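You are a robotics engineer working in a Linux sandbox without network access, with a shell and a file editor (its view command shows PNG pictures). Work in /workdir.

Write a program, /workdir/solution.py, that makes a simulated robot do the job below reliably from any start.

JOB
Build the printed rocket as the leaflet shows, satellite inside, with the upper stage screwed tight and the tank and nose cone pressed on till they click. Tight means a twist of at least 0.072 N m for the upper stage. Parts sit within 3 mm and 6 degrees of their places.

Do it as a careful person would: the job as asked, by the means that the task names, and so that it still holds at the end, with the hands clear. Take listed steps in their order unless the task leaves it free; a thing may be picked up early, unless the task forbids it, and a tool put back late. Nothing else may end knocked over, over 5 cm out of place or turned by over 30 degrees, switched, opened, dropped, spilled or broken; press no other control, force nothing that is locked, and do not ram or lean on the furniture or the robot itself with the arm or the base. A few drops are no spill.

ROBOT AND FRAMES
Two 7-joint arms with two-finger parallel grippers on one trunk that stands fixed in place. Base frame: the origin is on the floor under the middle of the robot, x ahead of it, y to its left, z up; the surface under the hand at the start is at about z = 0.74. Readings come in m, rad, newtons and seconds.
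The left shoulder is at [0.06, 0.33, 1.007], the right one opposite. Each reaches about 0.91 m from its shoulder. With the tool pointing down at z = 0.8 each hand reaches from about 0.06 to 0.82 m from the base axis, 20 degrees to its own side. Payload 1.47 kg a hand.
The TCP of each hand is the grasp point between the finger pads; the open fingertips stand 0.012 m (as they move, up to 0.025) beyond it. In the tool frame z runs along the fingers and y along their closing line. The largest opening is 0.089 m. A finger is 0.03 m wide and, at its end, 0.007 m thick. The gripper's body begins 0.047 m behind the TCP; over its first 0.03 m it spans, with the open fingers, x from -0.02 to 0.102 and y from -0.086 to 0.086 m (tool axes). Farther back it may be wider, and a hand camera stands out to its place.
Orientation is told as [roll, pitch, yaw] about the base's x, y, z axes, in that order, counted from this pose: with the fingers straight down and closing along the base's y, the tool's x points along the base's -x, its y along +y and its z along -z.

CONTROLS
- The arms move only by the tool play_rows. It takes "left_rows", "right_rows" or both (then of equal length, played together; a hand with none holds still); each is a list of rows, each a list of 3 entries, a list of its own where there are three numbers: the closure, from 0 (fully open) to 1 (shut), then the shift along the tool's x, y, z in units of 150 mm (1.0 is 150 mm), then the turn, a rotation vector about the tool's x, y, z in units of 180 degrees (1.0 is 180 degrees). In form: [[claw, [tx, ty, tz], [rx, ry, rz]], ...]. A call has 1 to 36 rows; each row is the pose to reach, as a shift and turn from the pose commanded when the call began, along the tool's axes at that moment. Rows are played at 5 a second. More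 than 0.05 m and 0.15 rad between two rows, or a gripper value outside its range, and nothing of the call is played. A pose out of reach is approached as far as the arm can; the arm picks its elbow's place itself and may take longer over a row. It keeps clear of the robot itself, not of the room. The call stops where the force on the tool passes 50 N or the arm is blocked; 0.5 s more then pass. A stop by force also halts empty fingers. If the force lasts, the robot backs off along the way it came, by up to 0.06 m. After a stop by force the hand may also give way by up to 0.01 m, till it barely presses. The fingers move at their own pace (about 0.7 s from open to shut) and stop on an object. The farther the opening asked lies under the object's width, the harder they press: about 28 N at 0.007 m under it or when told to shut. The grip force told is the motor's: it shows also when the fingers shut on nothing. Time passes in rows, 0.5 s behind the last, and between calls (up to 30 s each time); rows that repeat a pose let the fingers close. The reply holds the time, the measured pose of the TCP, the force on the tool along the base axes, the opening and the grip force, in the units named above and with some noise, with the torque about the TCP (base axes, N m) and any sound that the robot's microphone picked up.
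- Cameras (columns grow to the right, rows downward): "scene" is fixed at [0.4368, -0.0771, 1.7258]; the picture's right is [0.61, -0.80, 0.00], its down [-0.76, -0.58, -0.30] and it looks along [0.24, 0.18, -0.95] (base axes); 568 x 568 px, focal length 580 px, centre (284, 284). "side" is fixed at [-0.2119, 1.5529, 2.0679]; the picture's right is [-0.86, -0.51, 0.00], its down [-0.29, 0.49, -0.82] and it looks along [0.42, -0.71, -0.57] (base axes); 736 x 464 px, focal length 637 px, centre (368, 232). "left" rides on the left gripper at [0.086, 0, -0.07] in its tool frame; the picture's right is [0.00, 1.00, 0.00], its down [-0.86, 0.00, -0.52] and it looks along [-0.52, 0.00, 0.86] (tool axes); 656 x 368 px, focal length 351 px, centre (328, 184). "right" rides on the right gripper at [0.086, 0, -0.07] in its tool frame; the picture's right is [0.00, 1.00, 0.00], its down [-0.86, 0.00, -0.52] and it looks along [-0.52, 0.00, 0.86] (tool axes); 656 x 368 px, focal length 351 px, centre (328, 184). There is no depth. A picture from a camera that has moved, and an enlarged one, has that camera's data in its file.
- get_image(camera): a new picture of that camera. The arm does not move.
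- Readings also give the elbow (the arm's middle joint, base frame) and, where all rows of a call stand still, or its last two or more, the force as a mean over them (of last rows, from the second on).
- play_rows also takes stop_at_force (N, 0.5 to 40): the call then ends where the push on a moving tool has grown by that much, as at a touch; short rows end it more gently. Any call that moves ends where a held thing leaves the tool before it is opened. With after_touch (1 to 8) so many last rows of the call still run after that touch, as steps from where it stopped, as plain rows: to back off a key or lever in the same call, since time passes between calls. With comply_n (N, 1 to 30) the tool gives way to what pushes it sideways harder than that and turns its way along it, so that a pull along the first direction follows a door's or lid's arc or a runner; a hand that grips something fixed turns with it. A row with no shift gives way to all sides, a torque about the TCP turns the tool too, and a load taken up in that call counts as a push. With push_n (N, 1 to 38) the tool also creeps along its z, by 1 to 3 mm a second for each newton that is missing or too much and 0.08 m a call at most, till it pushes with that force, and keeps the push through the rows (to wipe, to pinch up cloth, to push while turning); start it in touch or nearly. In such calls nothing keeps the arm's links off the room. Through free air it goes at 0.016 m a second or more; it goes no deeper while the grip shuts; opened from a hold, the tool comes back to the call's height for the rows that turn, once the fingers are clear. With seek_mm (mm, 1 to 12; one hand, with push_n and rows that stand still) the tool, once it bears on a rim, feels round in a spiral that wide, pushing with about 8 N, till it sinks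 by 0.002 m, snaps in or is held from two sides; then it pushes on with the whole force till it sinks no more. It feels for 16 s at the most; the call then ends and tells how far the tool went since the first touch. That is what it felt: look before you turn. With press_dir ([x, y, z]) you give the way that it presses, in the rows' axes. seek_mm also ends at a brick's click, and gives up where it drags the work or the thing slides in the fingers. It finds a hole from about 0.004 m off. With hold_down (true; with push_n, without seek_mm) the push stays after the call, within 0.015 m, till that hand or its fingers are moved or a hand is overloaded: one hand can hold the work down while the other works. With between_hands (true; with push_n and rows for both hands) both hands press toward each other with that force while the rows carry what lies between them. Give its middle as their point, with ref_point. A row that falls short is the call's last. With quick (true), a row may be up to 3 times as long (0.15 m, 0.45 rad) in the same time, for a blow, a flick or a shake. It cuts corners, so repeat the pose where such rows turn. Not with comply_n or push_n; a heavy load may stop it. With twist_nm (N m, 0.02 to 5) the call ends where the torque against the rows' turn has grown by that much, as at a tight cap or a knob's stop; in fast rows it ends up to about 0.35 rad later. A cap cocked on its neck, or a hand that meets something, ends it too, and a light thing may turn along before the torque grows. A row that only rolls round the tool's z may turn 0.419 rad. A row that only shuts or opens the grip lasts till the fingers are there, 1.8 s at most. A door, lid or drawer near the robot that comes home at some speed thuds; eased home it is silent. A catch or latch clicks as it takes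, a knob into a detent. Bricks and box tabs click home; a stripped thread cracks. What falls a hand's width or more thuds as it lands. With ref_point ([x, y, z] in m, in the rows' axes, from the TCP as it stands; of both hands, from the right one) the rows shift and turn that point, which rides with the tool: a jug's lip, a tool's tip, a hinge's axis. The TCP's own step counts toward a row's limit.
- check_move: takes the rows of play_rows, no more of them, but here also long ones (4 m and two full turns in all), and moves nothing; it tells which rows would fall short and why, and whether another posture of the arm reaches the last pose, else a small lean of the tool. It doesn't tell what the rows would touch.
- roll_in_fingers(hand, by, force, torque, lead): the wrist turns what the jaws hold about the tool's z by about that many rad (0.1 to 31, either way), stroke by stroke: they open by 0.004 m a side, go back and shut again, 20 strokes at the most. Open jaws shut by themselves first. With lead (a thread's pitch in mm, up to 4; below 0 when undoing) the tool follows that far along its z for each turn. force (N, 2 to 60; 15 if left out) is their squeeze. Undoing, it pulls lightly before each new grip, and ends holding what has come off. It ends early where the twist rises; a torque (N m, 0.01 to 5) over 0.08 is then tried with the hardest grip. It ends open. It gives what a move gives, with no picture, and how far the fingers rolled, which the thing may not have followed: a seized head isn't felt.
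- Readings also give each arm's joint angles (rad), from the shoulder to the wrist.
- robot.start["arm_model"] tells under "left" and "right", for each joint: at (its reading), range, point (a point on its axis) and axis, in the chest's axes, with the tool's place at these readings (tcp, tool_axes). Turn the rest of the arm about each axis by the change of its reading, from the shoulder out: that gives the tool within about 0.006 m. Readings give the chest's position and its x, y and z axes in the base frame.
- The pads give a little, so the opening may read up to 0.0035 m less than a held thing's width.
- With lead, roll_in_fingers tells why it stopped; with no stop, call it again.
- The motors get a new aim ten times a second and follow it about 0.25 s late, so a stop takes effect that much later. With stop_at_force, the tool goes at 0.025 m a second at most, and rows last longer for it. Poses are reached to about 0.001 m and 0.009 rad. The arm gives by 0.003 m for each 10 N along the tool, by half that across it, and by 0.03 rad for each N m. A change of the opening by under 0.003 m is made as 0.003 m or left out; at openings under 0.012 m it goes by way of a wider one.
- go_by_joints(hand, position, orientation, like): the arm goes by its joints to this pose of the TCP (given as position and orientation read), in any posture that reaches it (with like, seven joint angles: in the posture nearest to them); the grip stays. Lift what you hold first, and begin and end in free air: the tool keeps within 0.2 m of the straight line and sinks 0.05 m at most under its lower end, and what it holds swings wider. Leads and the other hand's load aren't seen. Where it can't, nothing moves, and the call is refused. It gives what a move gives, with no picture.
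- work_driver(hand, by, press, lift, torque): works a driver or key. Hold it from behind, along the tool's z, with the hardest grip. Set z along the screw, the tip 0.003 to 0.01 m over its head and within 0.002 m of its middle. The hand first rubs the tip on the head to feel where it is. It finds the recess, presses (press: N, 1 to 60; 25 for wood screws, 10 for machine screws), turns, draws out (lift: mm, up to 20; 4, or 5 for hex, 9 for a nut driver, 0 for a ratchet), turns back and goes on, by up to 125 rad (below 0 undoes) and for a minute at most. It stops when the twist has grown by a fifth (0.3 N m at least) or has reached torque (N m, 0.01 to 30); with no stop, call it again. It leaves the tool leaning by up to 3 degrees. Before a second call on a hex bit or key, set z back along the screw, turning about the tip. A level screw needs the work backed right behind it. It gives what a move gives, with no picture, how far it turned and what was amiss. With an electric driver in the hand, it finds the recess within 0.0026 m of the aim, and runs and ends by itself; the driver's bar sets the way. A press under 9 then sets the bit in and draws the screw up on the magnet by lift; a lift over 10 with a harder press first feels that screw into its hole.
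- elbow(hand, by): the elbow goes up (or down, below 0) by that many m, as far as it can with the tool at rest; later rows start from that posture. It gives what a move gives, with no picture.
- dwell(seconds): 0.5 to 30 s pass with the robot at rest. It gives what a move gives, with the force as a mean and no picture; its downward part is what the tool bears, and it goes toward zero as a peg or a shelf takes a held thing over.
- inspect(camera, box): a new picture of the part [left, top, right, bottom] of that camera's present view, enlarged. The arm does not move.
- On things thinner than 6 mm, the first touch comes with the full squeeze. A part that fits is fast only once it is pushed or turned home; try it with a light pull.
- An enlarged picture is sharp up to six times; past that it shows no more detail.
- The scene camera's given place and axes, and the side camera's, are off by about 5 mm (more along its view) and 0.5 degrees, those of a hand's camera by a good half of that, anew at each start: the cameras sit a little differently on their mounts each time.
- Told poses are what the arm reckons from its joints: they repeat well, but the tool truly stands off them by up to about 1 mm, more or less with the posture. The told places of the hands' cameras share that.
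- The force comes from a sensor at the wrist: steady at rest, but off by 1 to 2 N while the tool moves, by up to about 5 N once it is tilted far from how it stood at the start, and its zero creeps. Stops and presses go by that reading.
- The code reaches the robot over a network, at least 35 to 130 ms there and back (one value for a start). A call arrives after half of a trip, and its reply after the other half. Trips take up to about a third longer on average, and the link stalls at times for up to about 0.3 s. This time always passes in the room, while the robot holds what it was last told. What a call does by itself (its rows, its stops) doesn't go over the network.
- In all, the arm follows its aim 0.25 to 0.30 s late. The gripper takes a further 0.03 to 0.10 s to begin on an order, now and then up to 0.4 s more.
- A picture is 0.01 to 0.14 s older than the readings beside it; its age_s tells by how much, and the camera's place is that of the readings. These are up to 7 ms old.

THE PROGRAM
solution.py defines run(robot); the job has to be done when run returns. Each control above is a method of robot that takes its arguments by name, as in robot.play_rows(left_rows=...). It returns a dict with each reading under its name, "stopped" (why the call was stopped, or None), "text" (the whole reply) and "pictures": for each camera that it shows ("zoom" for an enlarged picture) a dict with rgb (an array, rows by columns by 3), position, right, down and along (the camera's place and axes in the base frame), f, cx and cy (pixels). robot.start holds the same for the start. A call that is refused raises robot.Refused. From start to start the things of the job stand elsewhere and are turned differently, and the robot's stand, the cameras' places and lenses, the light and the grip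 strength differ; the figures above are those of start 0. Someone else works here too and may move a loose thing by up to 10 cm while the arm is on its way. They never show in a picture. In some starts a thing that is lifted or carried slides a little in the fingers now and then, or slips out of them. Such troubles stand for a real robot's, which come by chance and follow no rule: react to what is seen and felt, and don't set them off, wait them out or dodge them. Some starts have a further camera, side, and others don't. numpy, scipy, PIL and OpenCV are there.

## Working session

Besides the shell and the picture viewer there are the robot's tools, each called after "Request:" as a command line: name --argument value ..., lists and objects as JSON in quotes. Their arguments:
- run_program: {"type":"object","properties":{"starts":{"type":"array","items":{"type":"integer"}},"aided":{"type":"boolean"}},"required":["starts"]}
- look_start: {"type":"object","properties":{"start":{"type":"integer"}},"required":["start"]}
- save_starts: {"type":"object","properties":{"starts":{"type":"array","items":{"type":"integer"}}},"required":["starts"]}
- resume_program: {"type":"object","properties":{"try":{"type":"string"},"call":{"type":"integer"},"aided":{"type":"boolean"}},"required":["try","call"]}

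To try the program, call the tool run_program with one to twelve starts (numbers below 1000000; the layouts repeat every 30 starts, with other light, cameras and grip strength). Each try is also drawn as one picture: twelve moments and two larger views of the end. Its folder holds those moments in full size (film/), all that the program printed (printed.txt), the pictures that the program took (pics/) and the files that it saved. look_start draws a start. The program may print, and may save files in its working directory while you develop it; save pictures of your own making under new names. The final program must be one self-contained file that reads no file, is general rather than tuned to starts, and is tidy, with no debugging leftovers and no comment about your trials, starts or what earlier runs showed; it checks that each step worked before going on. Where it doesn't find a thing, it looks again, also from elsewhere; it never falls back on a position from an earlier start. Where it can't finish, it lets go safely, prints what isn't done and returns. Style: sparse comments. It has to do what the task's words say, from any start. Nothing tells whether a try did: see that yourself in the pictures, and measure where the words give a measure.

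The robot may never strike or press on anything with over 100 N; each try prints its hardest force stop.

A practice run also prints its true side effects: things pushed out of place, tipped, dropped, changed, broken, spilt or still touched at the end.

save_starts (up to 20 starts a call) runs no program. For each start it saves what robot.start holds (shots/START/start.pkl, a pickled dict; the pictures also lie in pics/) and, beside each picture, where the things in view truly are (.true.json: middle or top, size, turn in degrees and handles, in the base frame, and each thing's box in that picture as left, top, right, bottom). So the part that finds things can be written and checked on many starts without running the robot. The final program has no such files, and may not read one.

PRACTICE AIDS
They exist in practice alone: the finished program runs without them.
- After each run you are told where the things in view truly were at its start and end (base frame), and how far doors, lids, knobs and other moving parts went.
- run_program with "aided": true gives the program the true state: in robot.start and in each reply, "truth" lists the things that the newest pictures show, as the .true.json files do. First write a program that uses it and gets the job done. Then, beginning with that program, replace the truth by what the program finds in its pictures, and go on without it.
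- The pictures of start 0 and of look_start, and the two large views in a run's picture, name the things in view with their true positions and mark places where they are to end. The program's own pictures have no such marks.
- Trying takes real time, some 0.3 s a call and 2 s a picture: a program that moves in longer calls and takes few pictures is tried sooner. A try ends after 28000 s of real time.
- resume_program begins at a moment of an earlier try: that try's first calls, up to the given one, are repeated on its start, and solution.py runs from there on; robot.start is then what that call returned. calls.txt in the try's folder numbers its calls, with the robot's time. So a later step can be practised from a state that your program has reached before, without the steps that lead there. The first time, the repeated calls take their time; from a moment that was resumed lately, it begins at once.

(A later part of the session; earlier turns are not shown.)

```bash
cd /workdir; cat src/s0_head.py src/s1_geom.py src/s2_parts.py
```

```text
"""Builds the printed rocket: fins, tank, boosters, collar, upper stage, satellite, nose cone.

Parts are found by fitting their edge models to the pictures. The stand is drawn to where
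both hands reach it from above, and a part that lies is set upright by passing it from hand
to hand. Each part is measured in the fingers, felt into its place and checked there.
"""
from collections import namedtuple
from functools import cached_property, lru_cache
from itertools import product

import cv2
import numpy as np
from scipy.optimize import least_squares
from scipy.spatial import cKDTree
from scipy.spatial.transform import Rotation

MM, DEG = 1e-3, np.pi / 180
EX, EY, EZ = np.eye(3)
TABLE = 0.74
# ---------------------------------------------------------------- geometry

def rot(vector):
    return Rotation.from_rotvec(vector).as_matrix()


def rotvec(matrix):
    return Rotation.from_matrix(matrix).as_rotvec()


def pose(position=(0, 0, 0), axes=None):
    T = np.eye(4)
    T[:3, 3] = position
    if axes is not None:
        T[:3, :3] = axes
    return T


def frame(position, axes):
    return pose(position, Rotation.from_matrix(np.transpose(axes)).as_matrix())


def shift(x=0.0, y=0.0, z=0.0):
    return pose((x, y, z))


def turn(axis, angle):
    return pose(axes=rot(np.asarray(axis, float) * angle))


def inv(T):
    return pose(-T[:3, :3].T @ T[:3, 3], T[:3, :3].T)


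def apply(T, points):
    return np.asarray(points) @ T[:3, :3].T + T[:3, 3]


def from_twist(twist):
    return pose(twist[:3], rot(twist[3:]))


def to_twist(T):
    return np.r_[T[:3, 3], rotvec(T[:3, :3])]


def norm(v):
    return np.linalg.norm(v, axis=-1)


def unit(v):
    return np.asarray(v, float) / norm(v)


def wrap(angle, period=2 * np.pi):
    return (angle + period / 2) % period - period / 2


def bearing(v):
    return float(np.arctan2(v[1], v[0]))


def angle_between(a, b):
    return float(np.arccos(np.clip(unit(a) @ unit(b), -1, 1)))


def apart(A, B):
    """Distance and angle between two poses."""
    return norm(A[:3, 3] - B[:3, 3]), norm(rotvec(A[:3, :3].T @ B[:3, :3]))


def swing(a, b):
    """The smallest turn that takes direction a to direction b."""
    axis = np.cross(a, b)
    return turn(axis / (norm(axis) + 1e-12), angle_between(a, b))


def upright(T):
    """The pose set level on the table."""
    return shift(T[0, 3], T[1, 3], TABLE) @ turn(EZ, bearing(T[:3, 0]))


# ---------------------------------------------------------------- meshes

Shell = namedtuple('Shell', 'rings stripes seams', defaults=((), ()))


class Mesh:
    """Closed shells lofted through rings of points (mm). Stripes show as edges, seams never do."""

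    def __init__(self, *shells):
        self.shells = shells
        vertices, faces, ring_of, stripes, seams = [], [], [], [], []
        for shell in shells:
            first, n = len(vertices), len(shell.rings[0])
            vertices.extend(np.concatenate(shell.rings))
            index = first + np.arange(len(shell.rings) * n).reshape(-1, n)
            faces += [list(index[0, ::-1]), list(index[-1])]
            for low, high in zip(index, index[1:]):
                faces += [[low[i - 1], low[i], high[i], high[i - 1]] for i in range(n)]
            ring_of.extend(np.repeat(index[:, 0], n))
            stripes += [index[k, 0] for k in shell.stripes]
            seams += [index[k, 0] for k in shell.seams]
        self.vertices = np.array(vertices) * MM
        self.sides = np.array([(f[i - 1], f[i]) for f in faces for i in range(len(f))])
        self.side_face = np.array([k for k, f in enumerate(faces) for _ in f])
        self.anchors = self.vertices[[f[0] for f in faces]]
        normals = np.zeros((len(faces), 3))
        np.add.at(normals, self.side_face, np.cross(*self.vertices[self.sides.T]))
        self.normals = normals / (norm(normals)[:, None] + 1e-15)
        order = np.lexsort(np.sort(self.sides, axis=1).T)
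        self.edges = self.sides[order[::2]]
        self.edge_faces = self.side_face[order].reshape(-1, 2)
        a, b = np.array(ring_of)[self.edges.T]
        bend = np.einsum('ij,ij->i', *self.normals[self.edge_faces.T])
        along = np.diff(self.vertices[self.edges], axis=1)[:, 0]
        convex = np.einsum('ij,ij->i', np.cross(*self.normals[self.edge_faces.T]), along) > 0
        self.creased = (convex & (bend < np.cos(38 * DEG))) | ((a == b) & np.isin(a, stripes))
        self.shown = ~((a == b) & np.isin(a, seams))
        self.middle = (self.vertices.min(0) + self.vertices.max(0)) / 2
        self.radius = norm(self.vertices - self.middle).max()

    @cached_property
    def points(self):
        """Points along all edges, a few millimetres apart."""
        ends = self.vertices[self.edges]
        points = np.concatenate([np.linspace(a, b, int(norm(b - a) / 0.002) + 2) for a, b in ends])
        return points[np.unique(np.floor(points / 0.003), axis=0, return_index=True)[1]]

    def joined(self, other, T):
        """This mesh with another one set at a pose."""
        return Mesh(*self.shells, *[shell._replace(rings=apply(T, np.array(shell.rings) * MM) / MM) for shell in other.shells])

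    def outline(self, eye):
        """Creases and contour edges that face an eye point given in the mesh's frame."""
        front = np.einsum('ij,ij->i', self.normals, eye - self.anchors) > 0
        a, b = front[self.edge_faces.T]
        return self.edges[self.shown & ((a != b) | (self.creased & a & b))]

    def hides(self, T, points):
        """Which camera-frame points lie behind the mesh, T being its pose in the camera."""
        vertices = apply(T, self.vertices)
        hidden = np.zeros(len(points), bool)
        if vertices[:, 2].min() < 0.005:
            return hidden
        flat, q = vertices[:, :2] / vertices[:, 2:], points[:, :2] / points[:, 2:]
        near = np.flatnonzero(((q > flat.min(0)) & (q < flat.max(0))).all(axis=1))
        if not len(near):
            return hidden
        normals = self.normals @ T[:3, :3].T
        offsets = np.einsum('ij,ij->i', normals, apply(T, self.anchors))
        facing = offsets[self.side_face] < 0
        a, b = flat[self.sides[facing].T].astype(np.float32)
        front, starts = np.unique(self.side_face[facing], return_index=True)
        x, y = q[near].T.astype(np.float32)[:, :, None]
        slope = (b[:, 0] - a[:, 0]) / (b[:, 1] - a[:, 1] + 1e-12)
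        crossed = ((a[:, 1] > y) != (b[:, 1] > y)) & (x < a[:, 0] + (y - a[:, 1]) * slope)
        inside = np.logical_xor.reduceat(crossed, starts, axis=1)
        height = points[near] @ normals[front].T - offsets[front]
        hidden[near] = (inside & (height < -0.05 * MM)).any(axis=1)
        return hidden


def lathe(profile, n=36, **marks):
    a = np.arange(n) * 2 * np.pi / n
    return Shell([np.c_[r * np.cos(a), r * np.sin(a), np.full(n, z)] for r, z in profile], **marks)


def loft(*levels, **marks):
    return Shell([np.c_[np.array(outline, float), np.full(len(outline), z)] for outline, z in levels], **marks)


def rectangle(x0, x1, y0, y1):
    return [(x0, y0), (x1, y0), (x1, y1), (x0, y1)]


def block(x0, x1, y0, y1, z0, z1):
    return loft((rectangle(x0, x1, y0, y1), z0), (rectangle(x0, x1, y0, y1), z1))
# ---------------------------------------------------------------- the kit

def slotted(*angles):
    """Cross-section of a 48 mm body with T-slots."""
    outline, gap, span = [], np.arcsin(2.35 / 24), 2 * np.pi / len(angles)
    slot = np.array([18.9 - 2.35j, 18.9 - 4.35j, 15 - 4.35j, 15 + 4.35j, 18.9 + 4.35j, 18.9 + 2.35j])
    arc = 24 * np.exp(1j * np.linspace(gap, span - gap, 40 // len(angles)))
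    for angle in angles:
        outline.extend(np.r_[slot, arc] * np.exp(1j * angle * DEG))
    return np.c_[np.real(outline), np.imag(outline)]


def rail(back, z0, z1):
    """The head of a T-rail, tapered at its lower end."""
    head = rectangle(back, back + 3.2, -4, 4)
    return loft((rectangle(back + 0.8, back + 2.4, -2.8, 2.8), z0), (head, z0 + 3), (head, z1))


def rounded(half_x, half_y, radius):
    arc = np.linspace(0, np.pi / 2, 6)
    return [(sx * (half_x - radius) + radius * np.cos(a), sy * (half_y - radius) + radius * np.sin(a))
            for k, (sx, sy) in enumerate([(1, 1), (-1, 1), (-1, -1), (1, -1)]) for a in arc + k * np.pi / 2]


# A way to grip: a point of the part (mm) that lies `depth` behind the fingertips, the width
# there, and the tool's spins about the part's z and pitches about the closing line (degrees).
Hold = namedtuple('Hold', 'point depth width spins pitches')
ALL_ROUND, FROM_TOP, FROM_SIDE = range(0, 360, 10), (0, -8, 8, -16, 16, -26, 26), range(-70, -190, -11)


class Kind:
    """A sort of thing. `period` is the turn about its z after which it looks the same, 0 if round."""

    def __init__(self, name, mesh, colours, period, rests=(), holds=(), passes=()):
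        self.name, self.mesh, self.colours, self.period = name, mesh, colours, period
        self.rests = [turn(EY, tilt * DEG) @ turn(EZ, spin * DEG) for tilt, spin in ((0, 0), *rests)]
        self.holds, self.passes = holds, passes


STAND = Kind('stand', Mesh(
    lathe([(64.9, 0), (64.9, 11)], n=72, seams=(0,)), loft((slotted(45, 135, 225, 315), 27), (slotted(45, 135, 225, 315), 74)),
    loft((rectangle(-10, 10, -6, 6), 74), (rectangle(-10, 10, -6, 6), 84), (rectangle(-8.5, 8.5, -4.5, 4.5), 86))),
    ('black',), np.pi, holds=[Hold((0, 0, 60), 17, 48, (0, 90, 180, 270), FROM_TOP)])
FIN = Kind('fin', Mesh(
    Shell([np.array([(x, y, z) for x, z in [(1.6, 0), (47, 0), (47, 14.5), (19, 41), (9.7, 45), (1.6, 45)]]) for y in (2, -2)]),
    rail(0, 0, 45)),
    ('red',), 2 * np.pi, rests=[(90, 87), (90, -87), (-90, 0)],
    holds=[Hold((27, 0, 33), 9, 4, (0,), (0, 8, 16))],
    passes=[Hold((23.5, 0, 4), 2, 47, (90, 270), (-90,)), Hold((32, 0, 1), 12, 4, (0, 180), (-90,))])
BOOSTER = Kind('booster', Mesh(
    lathe([(10, 0), (10, 10), (10, 16), (10, 68), (7, 76), (2, 82)], n=24, stripes=(1, 2)),
    rail(-19.65, 36, 75), block(-18, -7, -2, 2, 36, 75)),
    ('white',), 2 * np.pi, rests=[(90, 62), (90, -62)],
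    holds=[Hold((7, 0, 62), 12, 20, (0,), FROM_TOP)], passes=[Hold((0, 0, 18), 7, 20, ALL_ROUND, FROM_SIDE)])
TANK = Kind('tank', Mesh(
    lathe([(24, 0), (24, 20)], seams=(1,)), loft((slotted(0, 180), 20), (slotted(0, 180), 60), seams=(0,)),
    lathe([(8, 60), (8, 81), (6.3, 83.9)], n=24)),
    ('orange',), np.pi, rests=[(90, 0)],
    holds=[Hold((0, 0, 44), 14, 48, ALL_ROUND, FROM_TOP)], passes=[Hold((0, 0, 20), 10, 48, ALL_ROUND, FROM_SIDE)])
COLLAR = Kind('collar', Mesh(
    lathe([(8.35, 0), (24, 0), (18.65, 12), (9.2, 12), (8.35, 11.2), (8.35, 0.1)])),
    ('black',), 0, holds=[Hold((0, 0, 2), 0.5, 47, ALL_ROUND, FROM_TOP[:5])])
UPPER = Kind('upper stage', Mesh(
    lathe([(19, 0), (19, 18), (19, 24.4), (19, 32), (15.4, 32), (15.4, 39.2), (14.6, 40), (9.2, 40), (8.35, 39.2),
           (8.35, 28)], stripes=(1, 2))),
    ('white', 'blue'), 0, rests=[(90, 0), (180, 0)],
    holds=[Hold((0, 0, 24), 10, 38, ALL_ROUND, (0,))], passes=[Hold((0, 0, 10), 8, 38, ALL_ROUND, FROM_SIDE)])
SATELLITE = Kind('satellite', Mesh(
    lathe([(8, 0), (8, 9), (8, 16.5), (8, 19.5), (5, 22.5), (0.3, 24)], n=24, stripes=(1, 2))),
    ('yellow', 'blue'), 0, rests=[(90, 0)],
    holds=[Hold((0, 0, 18), 5, 16, ALL_ROUND, FROM_TOP[:3])], passes=[Hold((0, 0, -7), 6, 16, ALL_ROUND, (-90,))])
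CONE = Kind('nose cone', Mesh(
    lathe([(15.9, 20), (15.9, 0.8), (16.7, 0), (19, 0), (19, 26), (17.3, 35.9), (13.5, 45), (6.8, 54.8), (0.85, 59)])),
    ('red',), 0, rests=[(90, 0), (101, 0), (112, 0)],
    holds=[Hold((0, 0, 20), 9, 38, ALL_ROUND, FROM_TOP)], passes=[Hold((0, 0, 12), 8, 38, ALL_ROUND, FROM_SIDE)])
TRAY = Kind('tray', Mesh(loft((rounded(117.5, 107.5, 9), 0), (rounded(117.5, 107.5, 9), 14), seams=(0,))), ('grey',), np.pi)
KIT = {FIN: 4, TANK: 1, BOOSTER: 2, COLLAR: 1, UPPER: 1, SATELLITE: 1, CONE: 1}
TRAY_FLOOR = 4 * MM


class Thing:
    def __init__(self, kind, T, quality=0.0, mesh=None):
        self.kind, self.mesh, self.T, self.quality = kind, mesh or kind.mesh, T, quality

    @property
    def middle(self):
        return apply(self.T, self.mesh.middle)

    @property
    def tilt(self):
        return angle_between(self.T[:3, 2], EZ)


# One step of the leaflet: the part, its places on the stand, the part that takes it, and the
# heights above its place (mm) at which it is clear of everything and at which it enters.
Step = namedtuple('Step', 'kind seats onto clear entry')


def seats(angles, radius, height):
    return [turn(EZ, a * DEG) @ shift(radius * MM, 0, height * MM) for a in angles]


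STEPS = [
    *[Step(FIN, seats([a], 15.35, 28), STAND, 46, 46) for a in (45, 135, 225, 315)],
    Step(TANK, seats((0, 180), 0, 74), STAND, 12, 12),
    *[Step(BOOSTER, seats([a], 35, 58), TANK, 40, 40) for a in (0, 180)],
    Step(COLLAR, seats(ALL_ROUND, 0, 134), TANK, 24, 24),
    Step(UPPER, seats(ALL_ROUND, 0, 146), TANK, 12, 12),
    Step(SATELLITE, seats(ALL_ROUND, 0, 174), UPPER, 12, 12),
    Step(CONE, seats(ALL_ROUND, 0, 178), UPPER, 20, 8)]
```

```bash
cd /workdir; cat src/s3_vision.py
```

```text
# ---------------------------------------------------------------- vision

def ramp(x, low, high):
    return np.clip((x - low) / (high - low), 0, 1)


class View:
    """A picture with its camera. `blockers` are (mesh, pose) pairs that may hide things."""

    def __init__(self, picture, correction=np.eye(4), blockers=()):
        self.T = frame(picture['position'], [picture[k] for k in ('right', 'down', 'along')]) @ correction
        self.f, self.centre = float(picture['f']), np.array([picture['cx'], picture['cy']]) - 0.5
        self.rgb = np.asarray(picture['rgb'], np.float32) + 4
        self.size = np.array(self.rgb.shape[1::-1])
        self.tone = cv2.GaussianBlur(np.sqrt(self.rgb), (0, 0), 0.9)
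        self.grain = np.median(norm(self.tone[:, 2:] - self.tone[:, :-2])) / 2
        self.blockers = list(blockers)

    @cached_property
    def colours(self):
        """How much each pixel looks like each colour of the kit."""
        r, g, b = np.log(cv2.GaussianBlur(self.rgb, (0, 0), 0.7)).transpose(2, 0, 1)
        light, warmth = b - np.median(b), r - b - np.percentile(r - b, 70)
        plain = ramp(np.abs(r - b - 0.2), 0.7, 0.5)
        return {'red': ramp(r - g, 0.5, 0.8) * ramp(g - b, 0.7, 0.45),
                'orange': ramp(r - g, 0.4, 0.6) * ramp(g - b, 0.45, 0.7),
                'yellow': ramp(r - g, 0.6, 0.45) * ramp(g - b, 0.7, 1.0),
                'blue': ramp(b - r, 0.3, 0.6),
                'white': ramp(light, 0.1, 0.35) * plain,
                'black': ramp(light, -0.4, -0.7) * plain,
                'grey': ramp(warmth, -0.1, -0.2) * ramp(np.abs(light + 0.15), 0.6, 0.4) * plain}

    @cached_property
    def ridges(self):
        """Sharp edges as two channels that tell their direction, modulo a half turn. Soft shadows drop out."""
        dy, dx = np.gradient(self.tone, axis=(0, 1))
        doubled = ((dx + 1j * dy) ** 2).sum(axis=2)
        slope = np.sqrt(np.abs(doubled)).astype(np.float32)
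        sharp = slope - cv2.morphologyEx(slope, cv2.MORPH_OPEN, np.ones((5, 5)))
        doubled *= ramp(sharp, self.grain, self.grain + 0.3) / (slope ** 2 + 1e-9)
        return np.dstack([doubled.real, doubled.imag]).astype(np.float32)

    def stain(self, kind):
        return np.max([self.colours[c] for c in kind.colours], axis=0).astype(np.float32)

    def pixels(self, local):
        return local[..., :2] / np.maximum(local[..., 2:], 0.005) * self.f + self.centre

    def project(self, points):
        return self.pixels(apply(inv(self.T), points))

    def shows(self, px, margin=3):
        return ((px > margin) & (px < self.size - 1 - margin)).all(axis=-1)

    def scale(self, point):
        """Pixels per metre at a point."""
        return self.f / max(0.02, apply(inv(self.T), point)[2])

    def window(self, point, radius):
        """The box of pixels, shaped like the picture, that holds a ball around a point."""
        half = np.minimum(max(31, radius * self.scale(point)) * self.size / self.size[1], self.size / 2)
        px = np.clip(self.project(point), half, self.size - half)
        return [int(v) for v in np.r_[px - half, px + half]]

    def ground(self, px, z):
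        ray = self.T[:3, :3] @ np.r_[(px - self.centre) / self.f, 1]
        return self.T[:3, 3] + ray * (z - self.T[2, 3]) / min(ray[2], -1e-3)

    def silhouette(self, mesh, T):
        return cv2.convexHull(self.project(apply(T, mesh.vertices)).astype(np.float32))[:, 0]

    def outline(self, mesh, T, density, others=()):
        """Visible edge points of a mesh (in its own frame) and their normals in the picture."""
        M = inv(self.T) @ T
        edges = mesh.outline(inv(M)[:3, 3])
        a, b = self.pixels(apply(M, mesh.vertices))[edges.T]
        length = norm(b - a) * ((np.maximum(a, b) > 0) & (np.minimum(a, b) < self.size)).all(axis=1) + 1e-9
        ends = np.cumsum(length)
        spacing = max(min(150, mesh.radius * self.scale(apply(T, mesh.middle))) / density, ends[-1] / 3000)
        s = np.arange(spacing / 2, ends[-1], spacing)
        k = np.searchsorted(ends, s)
        t = ((ends[k] - s) / length[k])[:, None]
        points = mesh.vertices[edges[k, 0]] * t + mesh.vertices[edges[k, 1]] * (1 - t)
        normals = (b - a)[k, ::-1] * (-1, 1) / length[k, None]
        local = apply(M, points)
        seen = self.shows(self.pixels(local)) & (local[:, 2] > 0.02)
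        for other, U in [(mesh, T), *self.blockers, *others]:
            seen[seen] = ~other.hides(inv(self.T) @ U, local[seen])
        return points[seen], normals[seen]

    def edges(self, px, normals, reach):
        """Distance along each normal to the nearest clear edge, and how clear that edge is."""
        s = np.arange(-int(2 * reach) - 5, int(2 * reach) + 6)
        grid, along = px[:, None] + s[:, None] * normals[:, None], normals[:, None, ::-1] * (-1, 1)
        profile = np.mean([cv2.remap(self.tone, (grid + o * along).astype(np.float32), None, cv2.INTER_LINEAR,
                                     borderMode=cv2.BORDER_REPLICATE) for o in range(-2, 3)], axis=0)
        slope = norm(profile[:, 2:] - profile[:, :-2]) / 2
        left, mid, right, s = slope[:, 2:-4], slope[:, 3:-3], slope[:, 4:-2], s[4:-4]
        sharp = mid - np.minimum(slope[:, :-6], slope[:, 6:])
        clear = ramp(sharp, self.grain, self.grain + 0.2 + 0.05 * reach) * (mid >= right) * (mid > left)
        best = np.arange(len(px)), (clear * np.exp(-0.5 * (s / reach) ** 2)).argmax(axis=1)
        between = 0.5 * (left - right)[best] / np.minimum((left - 2 * mid + right)[best], -1e-6)
        return s[best[1]] + np.clip(between, -0.5, 0.5), clear[best]


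def agreement(view, mesh, T, others=(), tolerance=0.25 * MM):
    """For each visible edge point of a mesh, how well the picture bears it out (0 to 1)."""
    points, normals = view.outline(mesh, T, 45, others)
    if len(points) < 25:
        return np.zeros(25)
    slack = max(0.7, tolerance * view.scale(apply(T, mesh.middle)))
    offset, clear = view.edges(view.project(apply(T, points)), normals, slack)
    return ramp(clear, 0, 0.6) * np.exp(-0.5 * (offset / slack) ** 2)


def fit(view, mesh, T, spread, axes=np.eye(3), others=(), reach=3 * MM, expected=None):
    """Refines a pose on the picture's edges.

    `spread` tells how far the pose may be from the expected one: mm along and degrees about `axes`.
    """
    expected = T if expected is None else expected
    pivot = pose(apply(expected, mesh.middle), axes)
    stiffness = 1 / (np.asarray(spread) * np.repeat([MM, DEG], 3)) ** 2
    scale = view.scale(pivot[:3, 3])
    finest = max(1.0, 0.25 * MM * scale)
    for step in range(12):
        within = max(finest, reach * scale * 0.7 ** step)
        points, normals = view.outline(mesh, T, 50, others)
        if len(points) < 25:
            break
        M = inv(view.T) @ pivot
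        arms = apply(inv(pivot) @ T, points)
        local = apply(M, arms)
        offset, clear = view.edges(view.pixels(local), normals, within)
        slope = np.c_[normals, -(normals * local[:, :2]).sum(1) / local[:, 2]] * view.f / local[:, 2:] @ M[:3, :3]
        J = np.c_[slope, np.cross(arms, slope)]
        weight = clear / (1 + (offset / (0.6 * within)) ** 2) / within ** 2
        drift = to_twist(inv(pivot) @ T @ inv(expected) @ pivot)
        change = np.linalg.solve(J.T @ (J * weight[:, None]) + np.diag(stiffness),
                                 J.T @ (weight * offset) - stiffness * drift)
        T = pivot @ from_twist(change) @ inv(pivot) @ T
    return T


def match(view, mesh, poses, reach, stain, others=()):
    """Slides each pose across the picture; returns (score, pose) pairs, the best first."""
    middle = apply(poses[0], mesh.middle)
    cell = np.clip(mesh.radius / 32, 0.7 * MM, 2.5 * MM)
    zoom, half, play = 1 / (cell * view.scale(middle)), int(1.3 * mesh.radius / cell) + 4, int(reach / cell) + 1
    origin = view.project(middle)
    ridges = cv2.GaussianBlur(view.ridges, (0, 0), 1 / zoom) * np.hypot(1, 0.7 / zoom)
    features = cv2.warpAffine(np.dstack([ridges, stain]),
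                              np.c_[np.eye(2) * zoom, half + play - origin * zoom], (2 * (half + play) + 1,) * 2)
    found = []
    for T in poses:
        points, normals = view.outline(mesh, T, 20, others)
        if len(points) < 15:
            continue
        template = np.zeros((2 * half + 1, 2 * half + 1, 3), np.float32)
        u, v = np.clip(np.round((view.project(apply(T, points)) - origin) * zoom + half), 0, 2 * half).astype(int).T
        wanted = (normals @ (1, 1j)) ** 2 / len(points)
        np.add.at(template[..., :2], (v, u), np.c_[wanted.real, wanted.imag])
        hull = np.round((view.silhouette(mesh, T) - origin) * zoom + half).astype(np.int32)
        inside = cv2.fillConvexPoly(np.zeros(template.shape[:2], np.float32), hull, 1)
        around = cv2.dilate(inside, np.ones((7, 7))) - inside
        template[..., 2] = 0.5 * (inside / max(1, inside.sum()) - around / max(1, around.sum()))
        _, score, _, place = cv2.minMaxLoc(cv2.matchTemplate(features.astype(np.float32), template, cv2.TM_CCORR))
        centre = apply(T, mesh.middle)
        moved = view.ground(view.project(centre) + (np.array(place) - play) / zoom, centre[2]) - centre
        found.append((score, pose(moved) @ T))
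    return sorted(found, key=lambda f: -f[0])


def best_spin(view, mesh, T, others=()):
    return max((T @ turn(EZ, a) for a in np.arange(-90, 90, 4) * DEG),
               key=lambda U: (agreement(view, mesh, U, others, 0.6 * MM) - 0.4).sum())


def resting_poses(kind, rest, point):
    """A thing's poses in one way of resting, with its middle over a point of the floor."""
    yaws = [0] if abs(rest[2, 2]) > 0.99 else np.arange(0, 360, 12)
    yaws = {TRAY: np.arange(0, 180, 4), FIN: np.arange(0, 360, 10), BOOSTER: np.arange(0, 360, 12)}.get(kind, yaws)
    lowest, middle = apply(rest, kind.mesh.vertices)[:, 2].min(), apply(rest, kind.mesh.middle)
    return [pose(point) @ turn(EZ, yaw * DEG) @ pose(-np.r_[middle[:2], lowest]) @ rest for yaw in yaws]


def settle(view, kind, T, others=(), level=2.0, mesh=None):
    """Fits a resting thing from a close guess; `level` tells how well its height is known (mm)."""
    mesh, tilt = mesh or kind.mesh, 0.2 * level if abs(T[2, 2]) > 0.995 else 4
    spread = (10, 10, level, tilt, tilt, 15)
    T = fit(view, mesh, T, spread, others=others, reach=np.clip(mesh.radius / 20, 2.5 * MM, 5 * MM))
    if mesh in (STAND.mesh, TANK.mesh):
        T = fit(view, mesh, best_spin(view, mesh, T, others), spread, others=others, reach=1.5 * MM)
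    return Thing(kind, T, agreement(view, mesh, T, others).mean(), mesh)


def contrast(view, thing, stain):
    """How much more of its colour there is inside a thing's outline than around it."""
    hull = view.silhouette(thing.mesh, thing.T)
    inside = cv2.fillConvexPoly(np.zeros(stain.shape, np.uint8), np.round(hull).astype(np.int32), 1)
    around = cv2.dilate(inside, np.ones((9, 9))) - cv2.dilate(inside, np.ones((3, 3)))
    return (stain * inside).sum() / max(inside.sum(), cv2.contourArea(hull), 1) - cv2.mean(stain, around)[0]


def identify(view, kind, point, others, stain):
    """The likeliest pose of a thing near a point of the floor, with its score."""
    guesses = [guess for rest in kind.rests for guess in
               match(view, kind.mesh, resting_poses(kind, rest, point), 0.8 * kind.mesh.radius, stain, others)[:2]]
    top = max([score for score, _ in guesses], default=0)
    things = [settle(view, kind, T, others) for score, T in guesses if score > max(0.45, 0.8 * top)]
    rated = [(t.quality + 0.4 * min(0.6, contrast(view, t, stain)) + 0.1 * (t.tilt < 0.1), t) for t in things]
    return max(rated, key=lambda pair: pair[0], default=(0, None))


def detect(view, counts, area, floor, known=()):
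    """Finds up to so many things of each kind within an area (x0, x1, y0, y1) of the table."""
    rays = np.dstack([*np.meshgrid(*[(np.arange(n) - c) / view.f for n, c in zip(view.size, view.centre)]),
                      np.ones(view.size[::-1])]) @ view.T[:3, :3].T
    x, y, _ = (view.T[:3, 3] + rays * (TABLE + 0.03 - view.T[2, 3]) / np.minimum(rays[..., 2:], -1e-3)).transpose(2, 0, 1)
    free = ((x > area[0]) & (x < area[1]) & (y > area[2]) & (y < area[3])).astype(np.float32)
    others, found = [(thing.mesh, thing.T) for thing in known], []

    def blank(image, mesh, T):
        cv2.fillConvexPoly(image, np.round(view.silhouette(mesh, T)).astype(np.int32), 0)

    for mesh, T in others:
        blank(free, mesh, T)
    scale = view.scale(view.ground(view.size / 2, TABLE))
    for kind, count in counts.items():
        stain, radius, rated = view.stain(kind), kind.mesh.radius * scale, []
        left, surround = stain * free, cv2.blur(stain, (int(3 * radius),) * 2)
        edged = ramp(cv2.blur(norm(view.ridges) * free, (int(radius) + 1,) * 2) * radius, 0, 3) if kind is not TRAY else 1
        for _ in range(count + 4 if count else 0):
            _, strength, _, px = cv2.minMaxLoc((cv2.blur(left, (int(0.5 * radius) + 1,) * 2) - surround) * edged)
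            if strength < (0.15 if kind in (FIN, BOOSTER, UPPER) else 0.3) or sum(score > 0.9 for score, _ in rated) == count:
                break
            cv2.circle(left, px, int(0.7 * radius), 0, -1)
            point = view.ground(np.array(px), TABLE + kind.mesh.middle[2])
            score, thing = identify(view, kind, np.r_[point[:2], floor(point)], others, stain)
            if score > 0.75 and all(norm(thing.middle - t.middle) > 0.6 * kind.mesh.radius for _, t in rated):
                blank(left, thing.mesh, thing.T)
                rated.append((score, thing))
        for _, thing in sorted(rated, key=lambda pair: -pair[0])[:count]:
            found.append(thing)
            if kind is not TRAY:
                others.append((thing.mesh, thing.T))
                blank(free, thing.mesh, thing.T)
    return found


def mount_error(views, sightings):
    """A hand camera's offset on its mount, from poses of the stand as seen from several sides."""
    points = STAND.mesh.vertices[::25]
    first = sightings[0]

    def residuals(x):
        stand = pose((first[0, 3] + x[6], first[1, 3] + x[7], TABLE)) @ turn(EZ, bearing(first[:3, 0]) + x[8])
        misses = [apply(view.T @ from_twist(x[:6]) @ inv(view.T) @ T @ turn(EZ, np.pi * (T[:3, 0] @ first[:3, 0] < 0)), points)
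                  - apply(stand, points) for view, T in zip(views, sightings)]
        return np.r_[np.ravel(misses) / MM, x[:3] / (4 * MM), x[3:6] / (0.4 * DEG)]

    return from_twist(least_squares(residuals, np.zeros(9), x_scale=MM).x[:6])
```

```bash
cd /workdir; cat src/s4_arm.py src/s5_plan.py
```

```text
# ---------------------------------------------------------------- arms

DOWN = pose(axes=np.diag([-1.0, 1.0, -1.0]))
OPEN = 0.0888


class Setback(Exception):
    """A step did not work out; the robot is fit to go on."""


def fingertip(width):
    """How far the fingertips stand beyond the TCP; they swing forward as they close."""
    return np.sqrt(0.055 ** 2 - (width / 2 - 0.009) ** 2) - 0.030


@lru_cache(None)
def gripper(width_mm):
    """Boxes (x0, x1, y0, y1, z0, z1 in mm) around the hand, those of the fingers first."""
    half, tip = width_mm / 2, fingertip(width_mm * MM) / MM
    finger = [(16, half, half + 7, tip - 40, tip), (9, half, half + 14, tip - 42, tip - 9),
              (14, half, half + 19, -55, tip - 40), (7, half, half + 32, -75, tip - 49),
              (7, half, 54 + 0.39 * width_mm, -75, tip - 60)]
    return [(-x, x, *sorted((s * y0, s * y1)), z0, z1) for x, y0, y1, z0, z1 in finger for s in (1, -1)] + [
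        (-28, 28, -53, 53, -100, -47), (-39, 39, -53, 53, -200, -85),
        (30, 114, -13, 13, -130, -67), (-59, -30, -18, 18, -121, -83)]


@lru_cache(None)
def finger_mesh(width_mm):
    return Mesh(*[block(*box) for box in gripper(width_mm)[:6]])


@lru_cache(None)
def gripper_points(width_mm):
    grids = [product(*[np.linspace(a, b, int((b - a) / 9) + 2) for a, b in np.reshape(box, (3, 2))])
             for box in gripper(width_mm)]
    return np.array([point for grid in grids for point in grid]) * MM


class Chain:
    """One arm's kinematics, from the model that the robot tells."""

    def __init__(self, model, chest):
        self.at, self.limits = np.array(model['at']), np.array(model['range'])
        self.points = apply(chest, model['point'])
        self.axes = np.array([unit(a) for a in model['axis']]) @ chest[:3, :3].T
        self.tool = chest @ frame(model['tcp'], model['tool_axes'])
        self.shoulder = self.points[0]
        self.side = np.sign(self.shoulder[1])

    def forward(self, q):
        """The tool's pose, and each joint's place and axis."""
        R, t = np.eye(3), np.zeros(3)
        points, axes = np.empty((7, 3)), np.empty((7, 3))
        for i, step in enumerate(rot(self.axes * (q - self.at)[:, None])):
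            points[i], axes[i] = R @ self.points[i] + t, R @ self.axes[i]
            R = R @ step
            t = points[i] - R @ self.points[i]
        return pose(t, R) @ self.tool, points, axes

    def solve(self, T, seed):
        """Joint angles for a pose, with the third joint left as in the seed; None if out of range."""
        q, free = np.array(seed, float), [0, 1, 3, 4, 5, 6]
        for _ in range(25):
            now, points, axes = self.forward(q)
            error = np.r_[T[:3, 3] - now[:3, 3], 0.3 * rotvec(T[:3, :3] @ now[:3, :3].T)]
            if np.abs(error).max() < 2e-4:
                q = wrap(q)
                margin = min((q - self.limits[:, 0]).min(), (self.limits[:, 1] - q).min())
                return q if margin > 0.1 and q[3] > 0.6 else None
            J = np.c_[np.cross(axes, now[:3, 3] - points), 0.3 * axes][free].T
            step = J.T @ np.linalg.solve(J @ J.T + 1e-4 * np.eye(6), error)
            q[free] += step / max(1.0, np.abs(step).max() / 0.6)
        return None

    def postures(self, T):
        """Elbow-up postures that reach a pose, the plainest first."""
        wrist = apply(T, (0, 0, -0.247)) - self.shoulder
        if not 0.18 < norm(wrist) < 0.73:
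            return
        for swivel in (0.0, -0.6, 0.6, -1.1, 1.1):
            seed = np.array([-self.side * bearing(wrist), 0.5, swivel, 1.6, 0, 1.1, 0])
            seed[6] = -self.side * bearing(self.forward(seed)[0][:3, :3].T @ T[:3, 0])
            q = self.solve(T, seed)
            if q is not None:
                yield q

    def reaches(self, *poses):
        """A posture for the first pose from which the others are a short move away, or None."""
        for q in self.postures(poses[0]):
            rest = [self.solve(T, q) for T in poses[1:]]
            if all(other is not None and np.abs(other - q).max() < 1.0 for other in rest):
                return q
        return None


class Arm:
    def __init__(self, robot, readings, name):
        self.robot, self.readings, self.name = robot, readings, name
        self.chain = Chain(readings['arm_model'][name], frame(readings['chest position'], readings['chest axes']))
        self.aim, self.claw = self.T, 0.0
        self.lens = View(robot.start['pictures'][name])
        self.mount = inv(self.T) @ self.lens.T
        self.correction, self.calibrated = np.eye(4), False
        self.load, self.grasp, self.grip_width = None, None, 0.0
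        self.parked = False

    def reading(self, what):
        return np.array(self.readings[f'{self.name}_{what}'], float)

    @property
    def T(self):
        axes = Rotation.from_euler('xyz', self.reading('orientation')).as_matrix()
        return pose(self.reading('position'), axes) @ DOWN

    @property
    def joints(self):
        return self.reading('joint angles')

    @property
    def width(self):
        return float(np.clip(self.reading('width'), 0, OPEN))

    @property
    def held(self):
        """The load as a thing in the room. `grasp` is the tool's pose in the load's frame."""
        return Thing(self.load, self.T @ inv(self.grasp))

    def call(self, control, **arguments):
        try:
            reply = getattr(self.robot, control)(**arguments)
        except self.robot.Refused as refusal:
            raise Setback(f'{control} was refused: {refusal}') from refusal
        self.readings.update({k: v for k, v in reply.items() if k.startswith(('left_', 'right_'))})
        return reply

    def arrived(self, reply, target):
        """Keeps track of the commanded pose, from which rows are counted, and of the load."""
        self.parked = False
        miss = to_twist(inv(target) @ self.T)
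        self.aim = self.T if reply['stopped'] or norm(miss[:3]) > 3 * MM else target @ from_twist(miss / 2)
        if self.load and self.width < self.grip_width - min(3 * MM, 0.6 * self.grip_width):
            kind, self.load = self.load, None
            raise Setback(f'the {kind.name} slipped out of the fingers')
        return reply

    def glide(self, target, step=0.03, rest=0, **options):
        """Moves the tool in a straight line, `step` metres a row."""
        twist = to_twist(inv(self.aim) @ target)
        count = int(min(36 - rest, max(norm(twist[:3]) / step, norm(twist[3:]) / 0.12) + 0.999)) or 1
        rows = [[self.claw, list(twist[:3] * k / count / 0.15), list(twist[3:] * k / count / np.pi)]
                for k in [*range(1, count + 1), *[count] * rest]]
        return self.arrived(self.call('play_rows', **{f'{self.name}_rows': rows}, **options), target)

    def swing_to(self, q):
        target = self.chain.forward(q)[0]
        orientation = Rotation.from_matrix((target @ DOWN)[:3, :3]).as_euler('xyz')
        return self.arrived(self.call('go_by_joints', hand=self.name, position=list(target[:3, 3]),
                                      orientation=list(orientation), like=list(q)), target)

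    def set_width(self, width):
        self.claw = float(np.clip(1 - width / OPEN, 0, 1))
        return self.call('play_rows', **{f'{self.name}_rows': [[self.claw, [0, 0, 0], [0, 0, 0]]]})

    def look(self, point=None, radius=0.0):
        """A picture from the hand's camera, enlarged around a point if one is given."""
        if point is None:
            picture = self.call('get_image', camera=self.name)['pictures'][self.name]
        else:
            self.lens.T = self.T @ self.mount @ self.correction
            picture = self.call('inspect', camera=self.name, box=self.lens.window(point, radius))['pictures']['zoom']
        return View(picture, self.correction, [(finger_mesh(round(self.width / MM)), self.T)])
# ---------------------------------------------------------------- planning

class Space:
    """What a hand has to keep clear of: things, the floor, and the leaflet leaning back behind the trays."""

    def __init__(self, things, back, extra=()):
        self.things, self.back = things, back
        self.points = np.concatenate([[(9, 9, 9)], *[apply(t.T, t.mesh.points) for t in things], *extra])
        self.tree = cKDTree(self.points)

    def floor(self, points):
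        points = np.asarray(points)
        level = np.full(points.shape[:-1], TABLE)
        for thing in self.things:
            if thing.kind in (TRAY, STAND):
                local = np.abs(apply(inv(thing.T), points)[..., :2])
                on = (local < (0.12, 0.11)).all(axis=-1) if thing.kind is TRAY else norm(local) < 0.065
                level = np.where(on, TABLE + (TRAY_FLOOR if thing.kind is TRAY else 11 * MM), level)
        return level

    def above_floor(self, points):
        return (points[:, 2] - self.floor(points)).min()

    def before_leaflet(self, points):
        return ((self.back - points[:, 0]) * np.cos(28 * DEG) + (points[:, 2] - TABLE) * np.sin(28 * DEG)).min()

    def hand_gaps(self, T, width):
        """The hand's distance from the nearest obstacle and from the floor."""
        boxes = np.reshape(gripper(round(width / MM)), (-1, 3, 2)) * MM
        corners = apply(T, boxes[:, range(3), list(product((0, 1), repeat=3))].reshape(-1, 3))
        local = apply(inv(T), self.points[norm(self.points - apply(T, (0, 0, -0.06))) < 0.16])[:, None]
        outside = np.maximum(np.maximum(boxes[..., 0] - local, local - boxes[..., 1]), 0)
        nearest = np.sqrt((outside ** 2).sum(axis=2).min(initial=1.0))
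        return min(nearest, self.before_leaflet(corners)), self.above_floor(corners)

    def load_gap(self, mesh, T):
        points = apply(T, mesh.points[::3])
        return min(self.tree.query(points, distance_upper_bound=0.05)[0].min(),
                   self.above_floor(points), self.before_leaflet(points))

    def gap(self, arm, q, width):
        """The least clearance of arm, hand and load in a posture."""
        T, joints, _ = arm.chain.forward(q)
        limb = np.r_[np.linspace(joints[3], joints[5], 8), np.linspace(joints[5], joints[6], 4)]
        gaps = [self.tree.query(limb)[0].min(), self.above_floor(limb), self.before_leaflet(limb)]
        gaps = [min(gaps) - 0.065, *self.hand_gaps(T, width)]
        return min(gaps + [self.load_gap(arm.load.mesh, T @ inv(arm.grasp))] if arm.load else gaps)


def raised(chain, q, z):
    """The posture with the tool lifted to a height, drawn in toward the shoulder where it has to be."""
    T = chain.forward(q)[0]
    if T[2, 3] > z - 5 * MM:
        return q
    inward = unit((chain.shoulder - T[:3, 3]) * (1, 1, 0))
    for draw in np.arange(0, 0.15, 0.02):
        lifted = chain.solve(pose(inward * draw + EZ * (z - T[2, 3])) @ T, q)
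        if lifted is not None and np.abs(lifted - q).max() < 1.5:
            return lifted
    return q


def route(arm, goal, space, margin=12 * MM):
    """Postures that lead to a goal posture over the lowest clear path, or None."""
    start, width = arm.joints, arm.width
    ends = [(arm.chain.forward(q)[0][:3, 3], space.gap(arm, q, width)) for q in (start, goal)]

    def clear(q):
        here = arm.chain.forward(q)[0][:3, 3]
        needed = min(margin, *[0.7 * gap + 0.1 * norm(here - place) for place, gap in ends])
        return space.gap(arm, q, width) >= needed

    low = min(place[2] for place, _ in ends)
    for lift in (0, 0.02, 0.04, 0.06, 0.09, 0.12, 0.16, 0.2, 0.25):
        path = [start, raised(arm.chain, start, low + lift), raised(arm.chain, goal, low + lift), goal]
        legs = [(a, b) for a, b in zip(path, path[1:]) if a is not b]
        if all(clear(q) for a, b in legs for q in np.linspace(a, b, int(norm((b - a)[:6]) * 30 + abs(b - a)[6] * 7) + 3)[1:-1]):
            return [b for _, b in legs]
    return None


Grasp = namedtuple('Grasp', 'cost G hold opening low')


def grasp_poses(holds):
    for hold in holds:
        for spin, pitch in product(hold.spins, hold.pitches):
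            yield hold, (pose(np.array(hold.point) * MM) @ turn(EZ, spin * DEG) @ DOWN @ turn(EY, pitch * DEG)
                         @ shift(z=hold.depth * MM - fingertip(hold.width * MM)))


def grasps(arm, thing, holds, space, steepest=36 * DEG):
    """Grasps of a thing that have room for the hand, the most convenient first."""
    options = []
    for hold, G in grasp_poses(holds):
        T = thing.T @ G
        tilt = angle_between(T[:3, 2], -EZ)
        if tilt > steepest:
            continue
        for spare in (14 * MM, 7 * MM):
            opening = hold.width * MM + spare
            gap, height = space.hand_gaps(T, opening)
            if gap > 1.2 * MM and height > -1.5 * MM:
                gap = min(gap, *[space.hand_gaps(T @ shift(z=-back), opening)[0] for back in (0.02, 0.045)])
                outward = unit((T[:3, 3] - arm.chain.shoulder)[:2])
                cost = (tilt / (12 * DEG) + 8 * MM / (gap + 0.1 * MM) + 4 * MM / spare
                        + 0.4 * apart(T, arm.T)[1] + 2 * ramp(-T[:2, 0] @ outward, 0.7, 1))
                if gap > 1.2 * MM:
                    options.append(Grasp(cost, G, hold, opening, height < 3 * MM))
    return sorted(options, key=lambda grasp: grasp.cost)
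```

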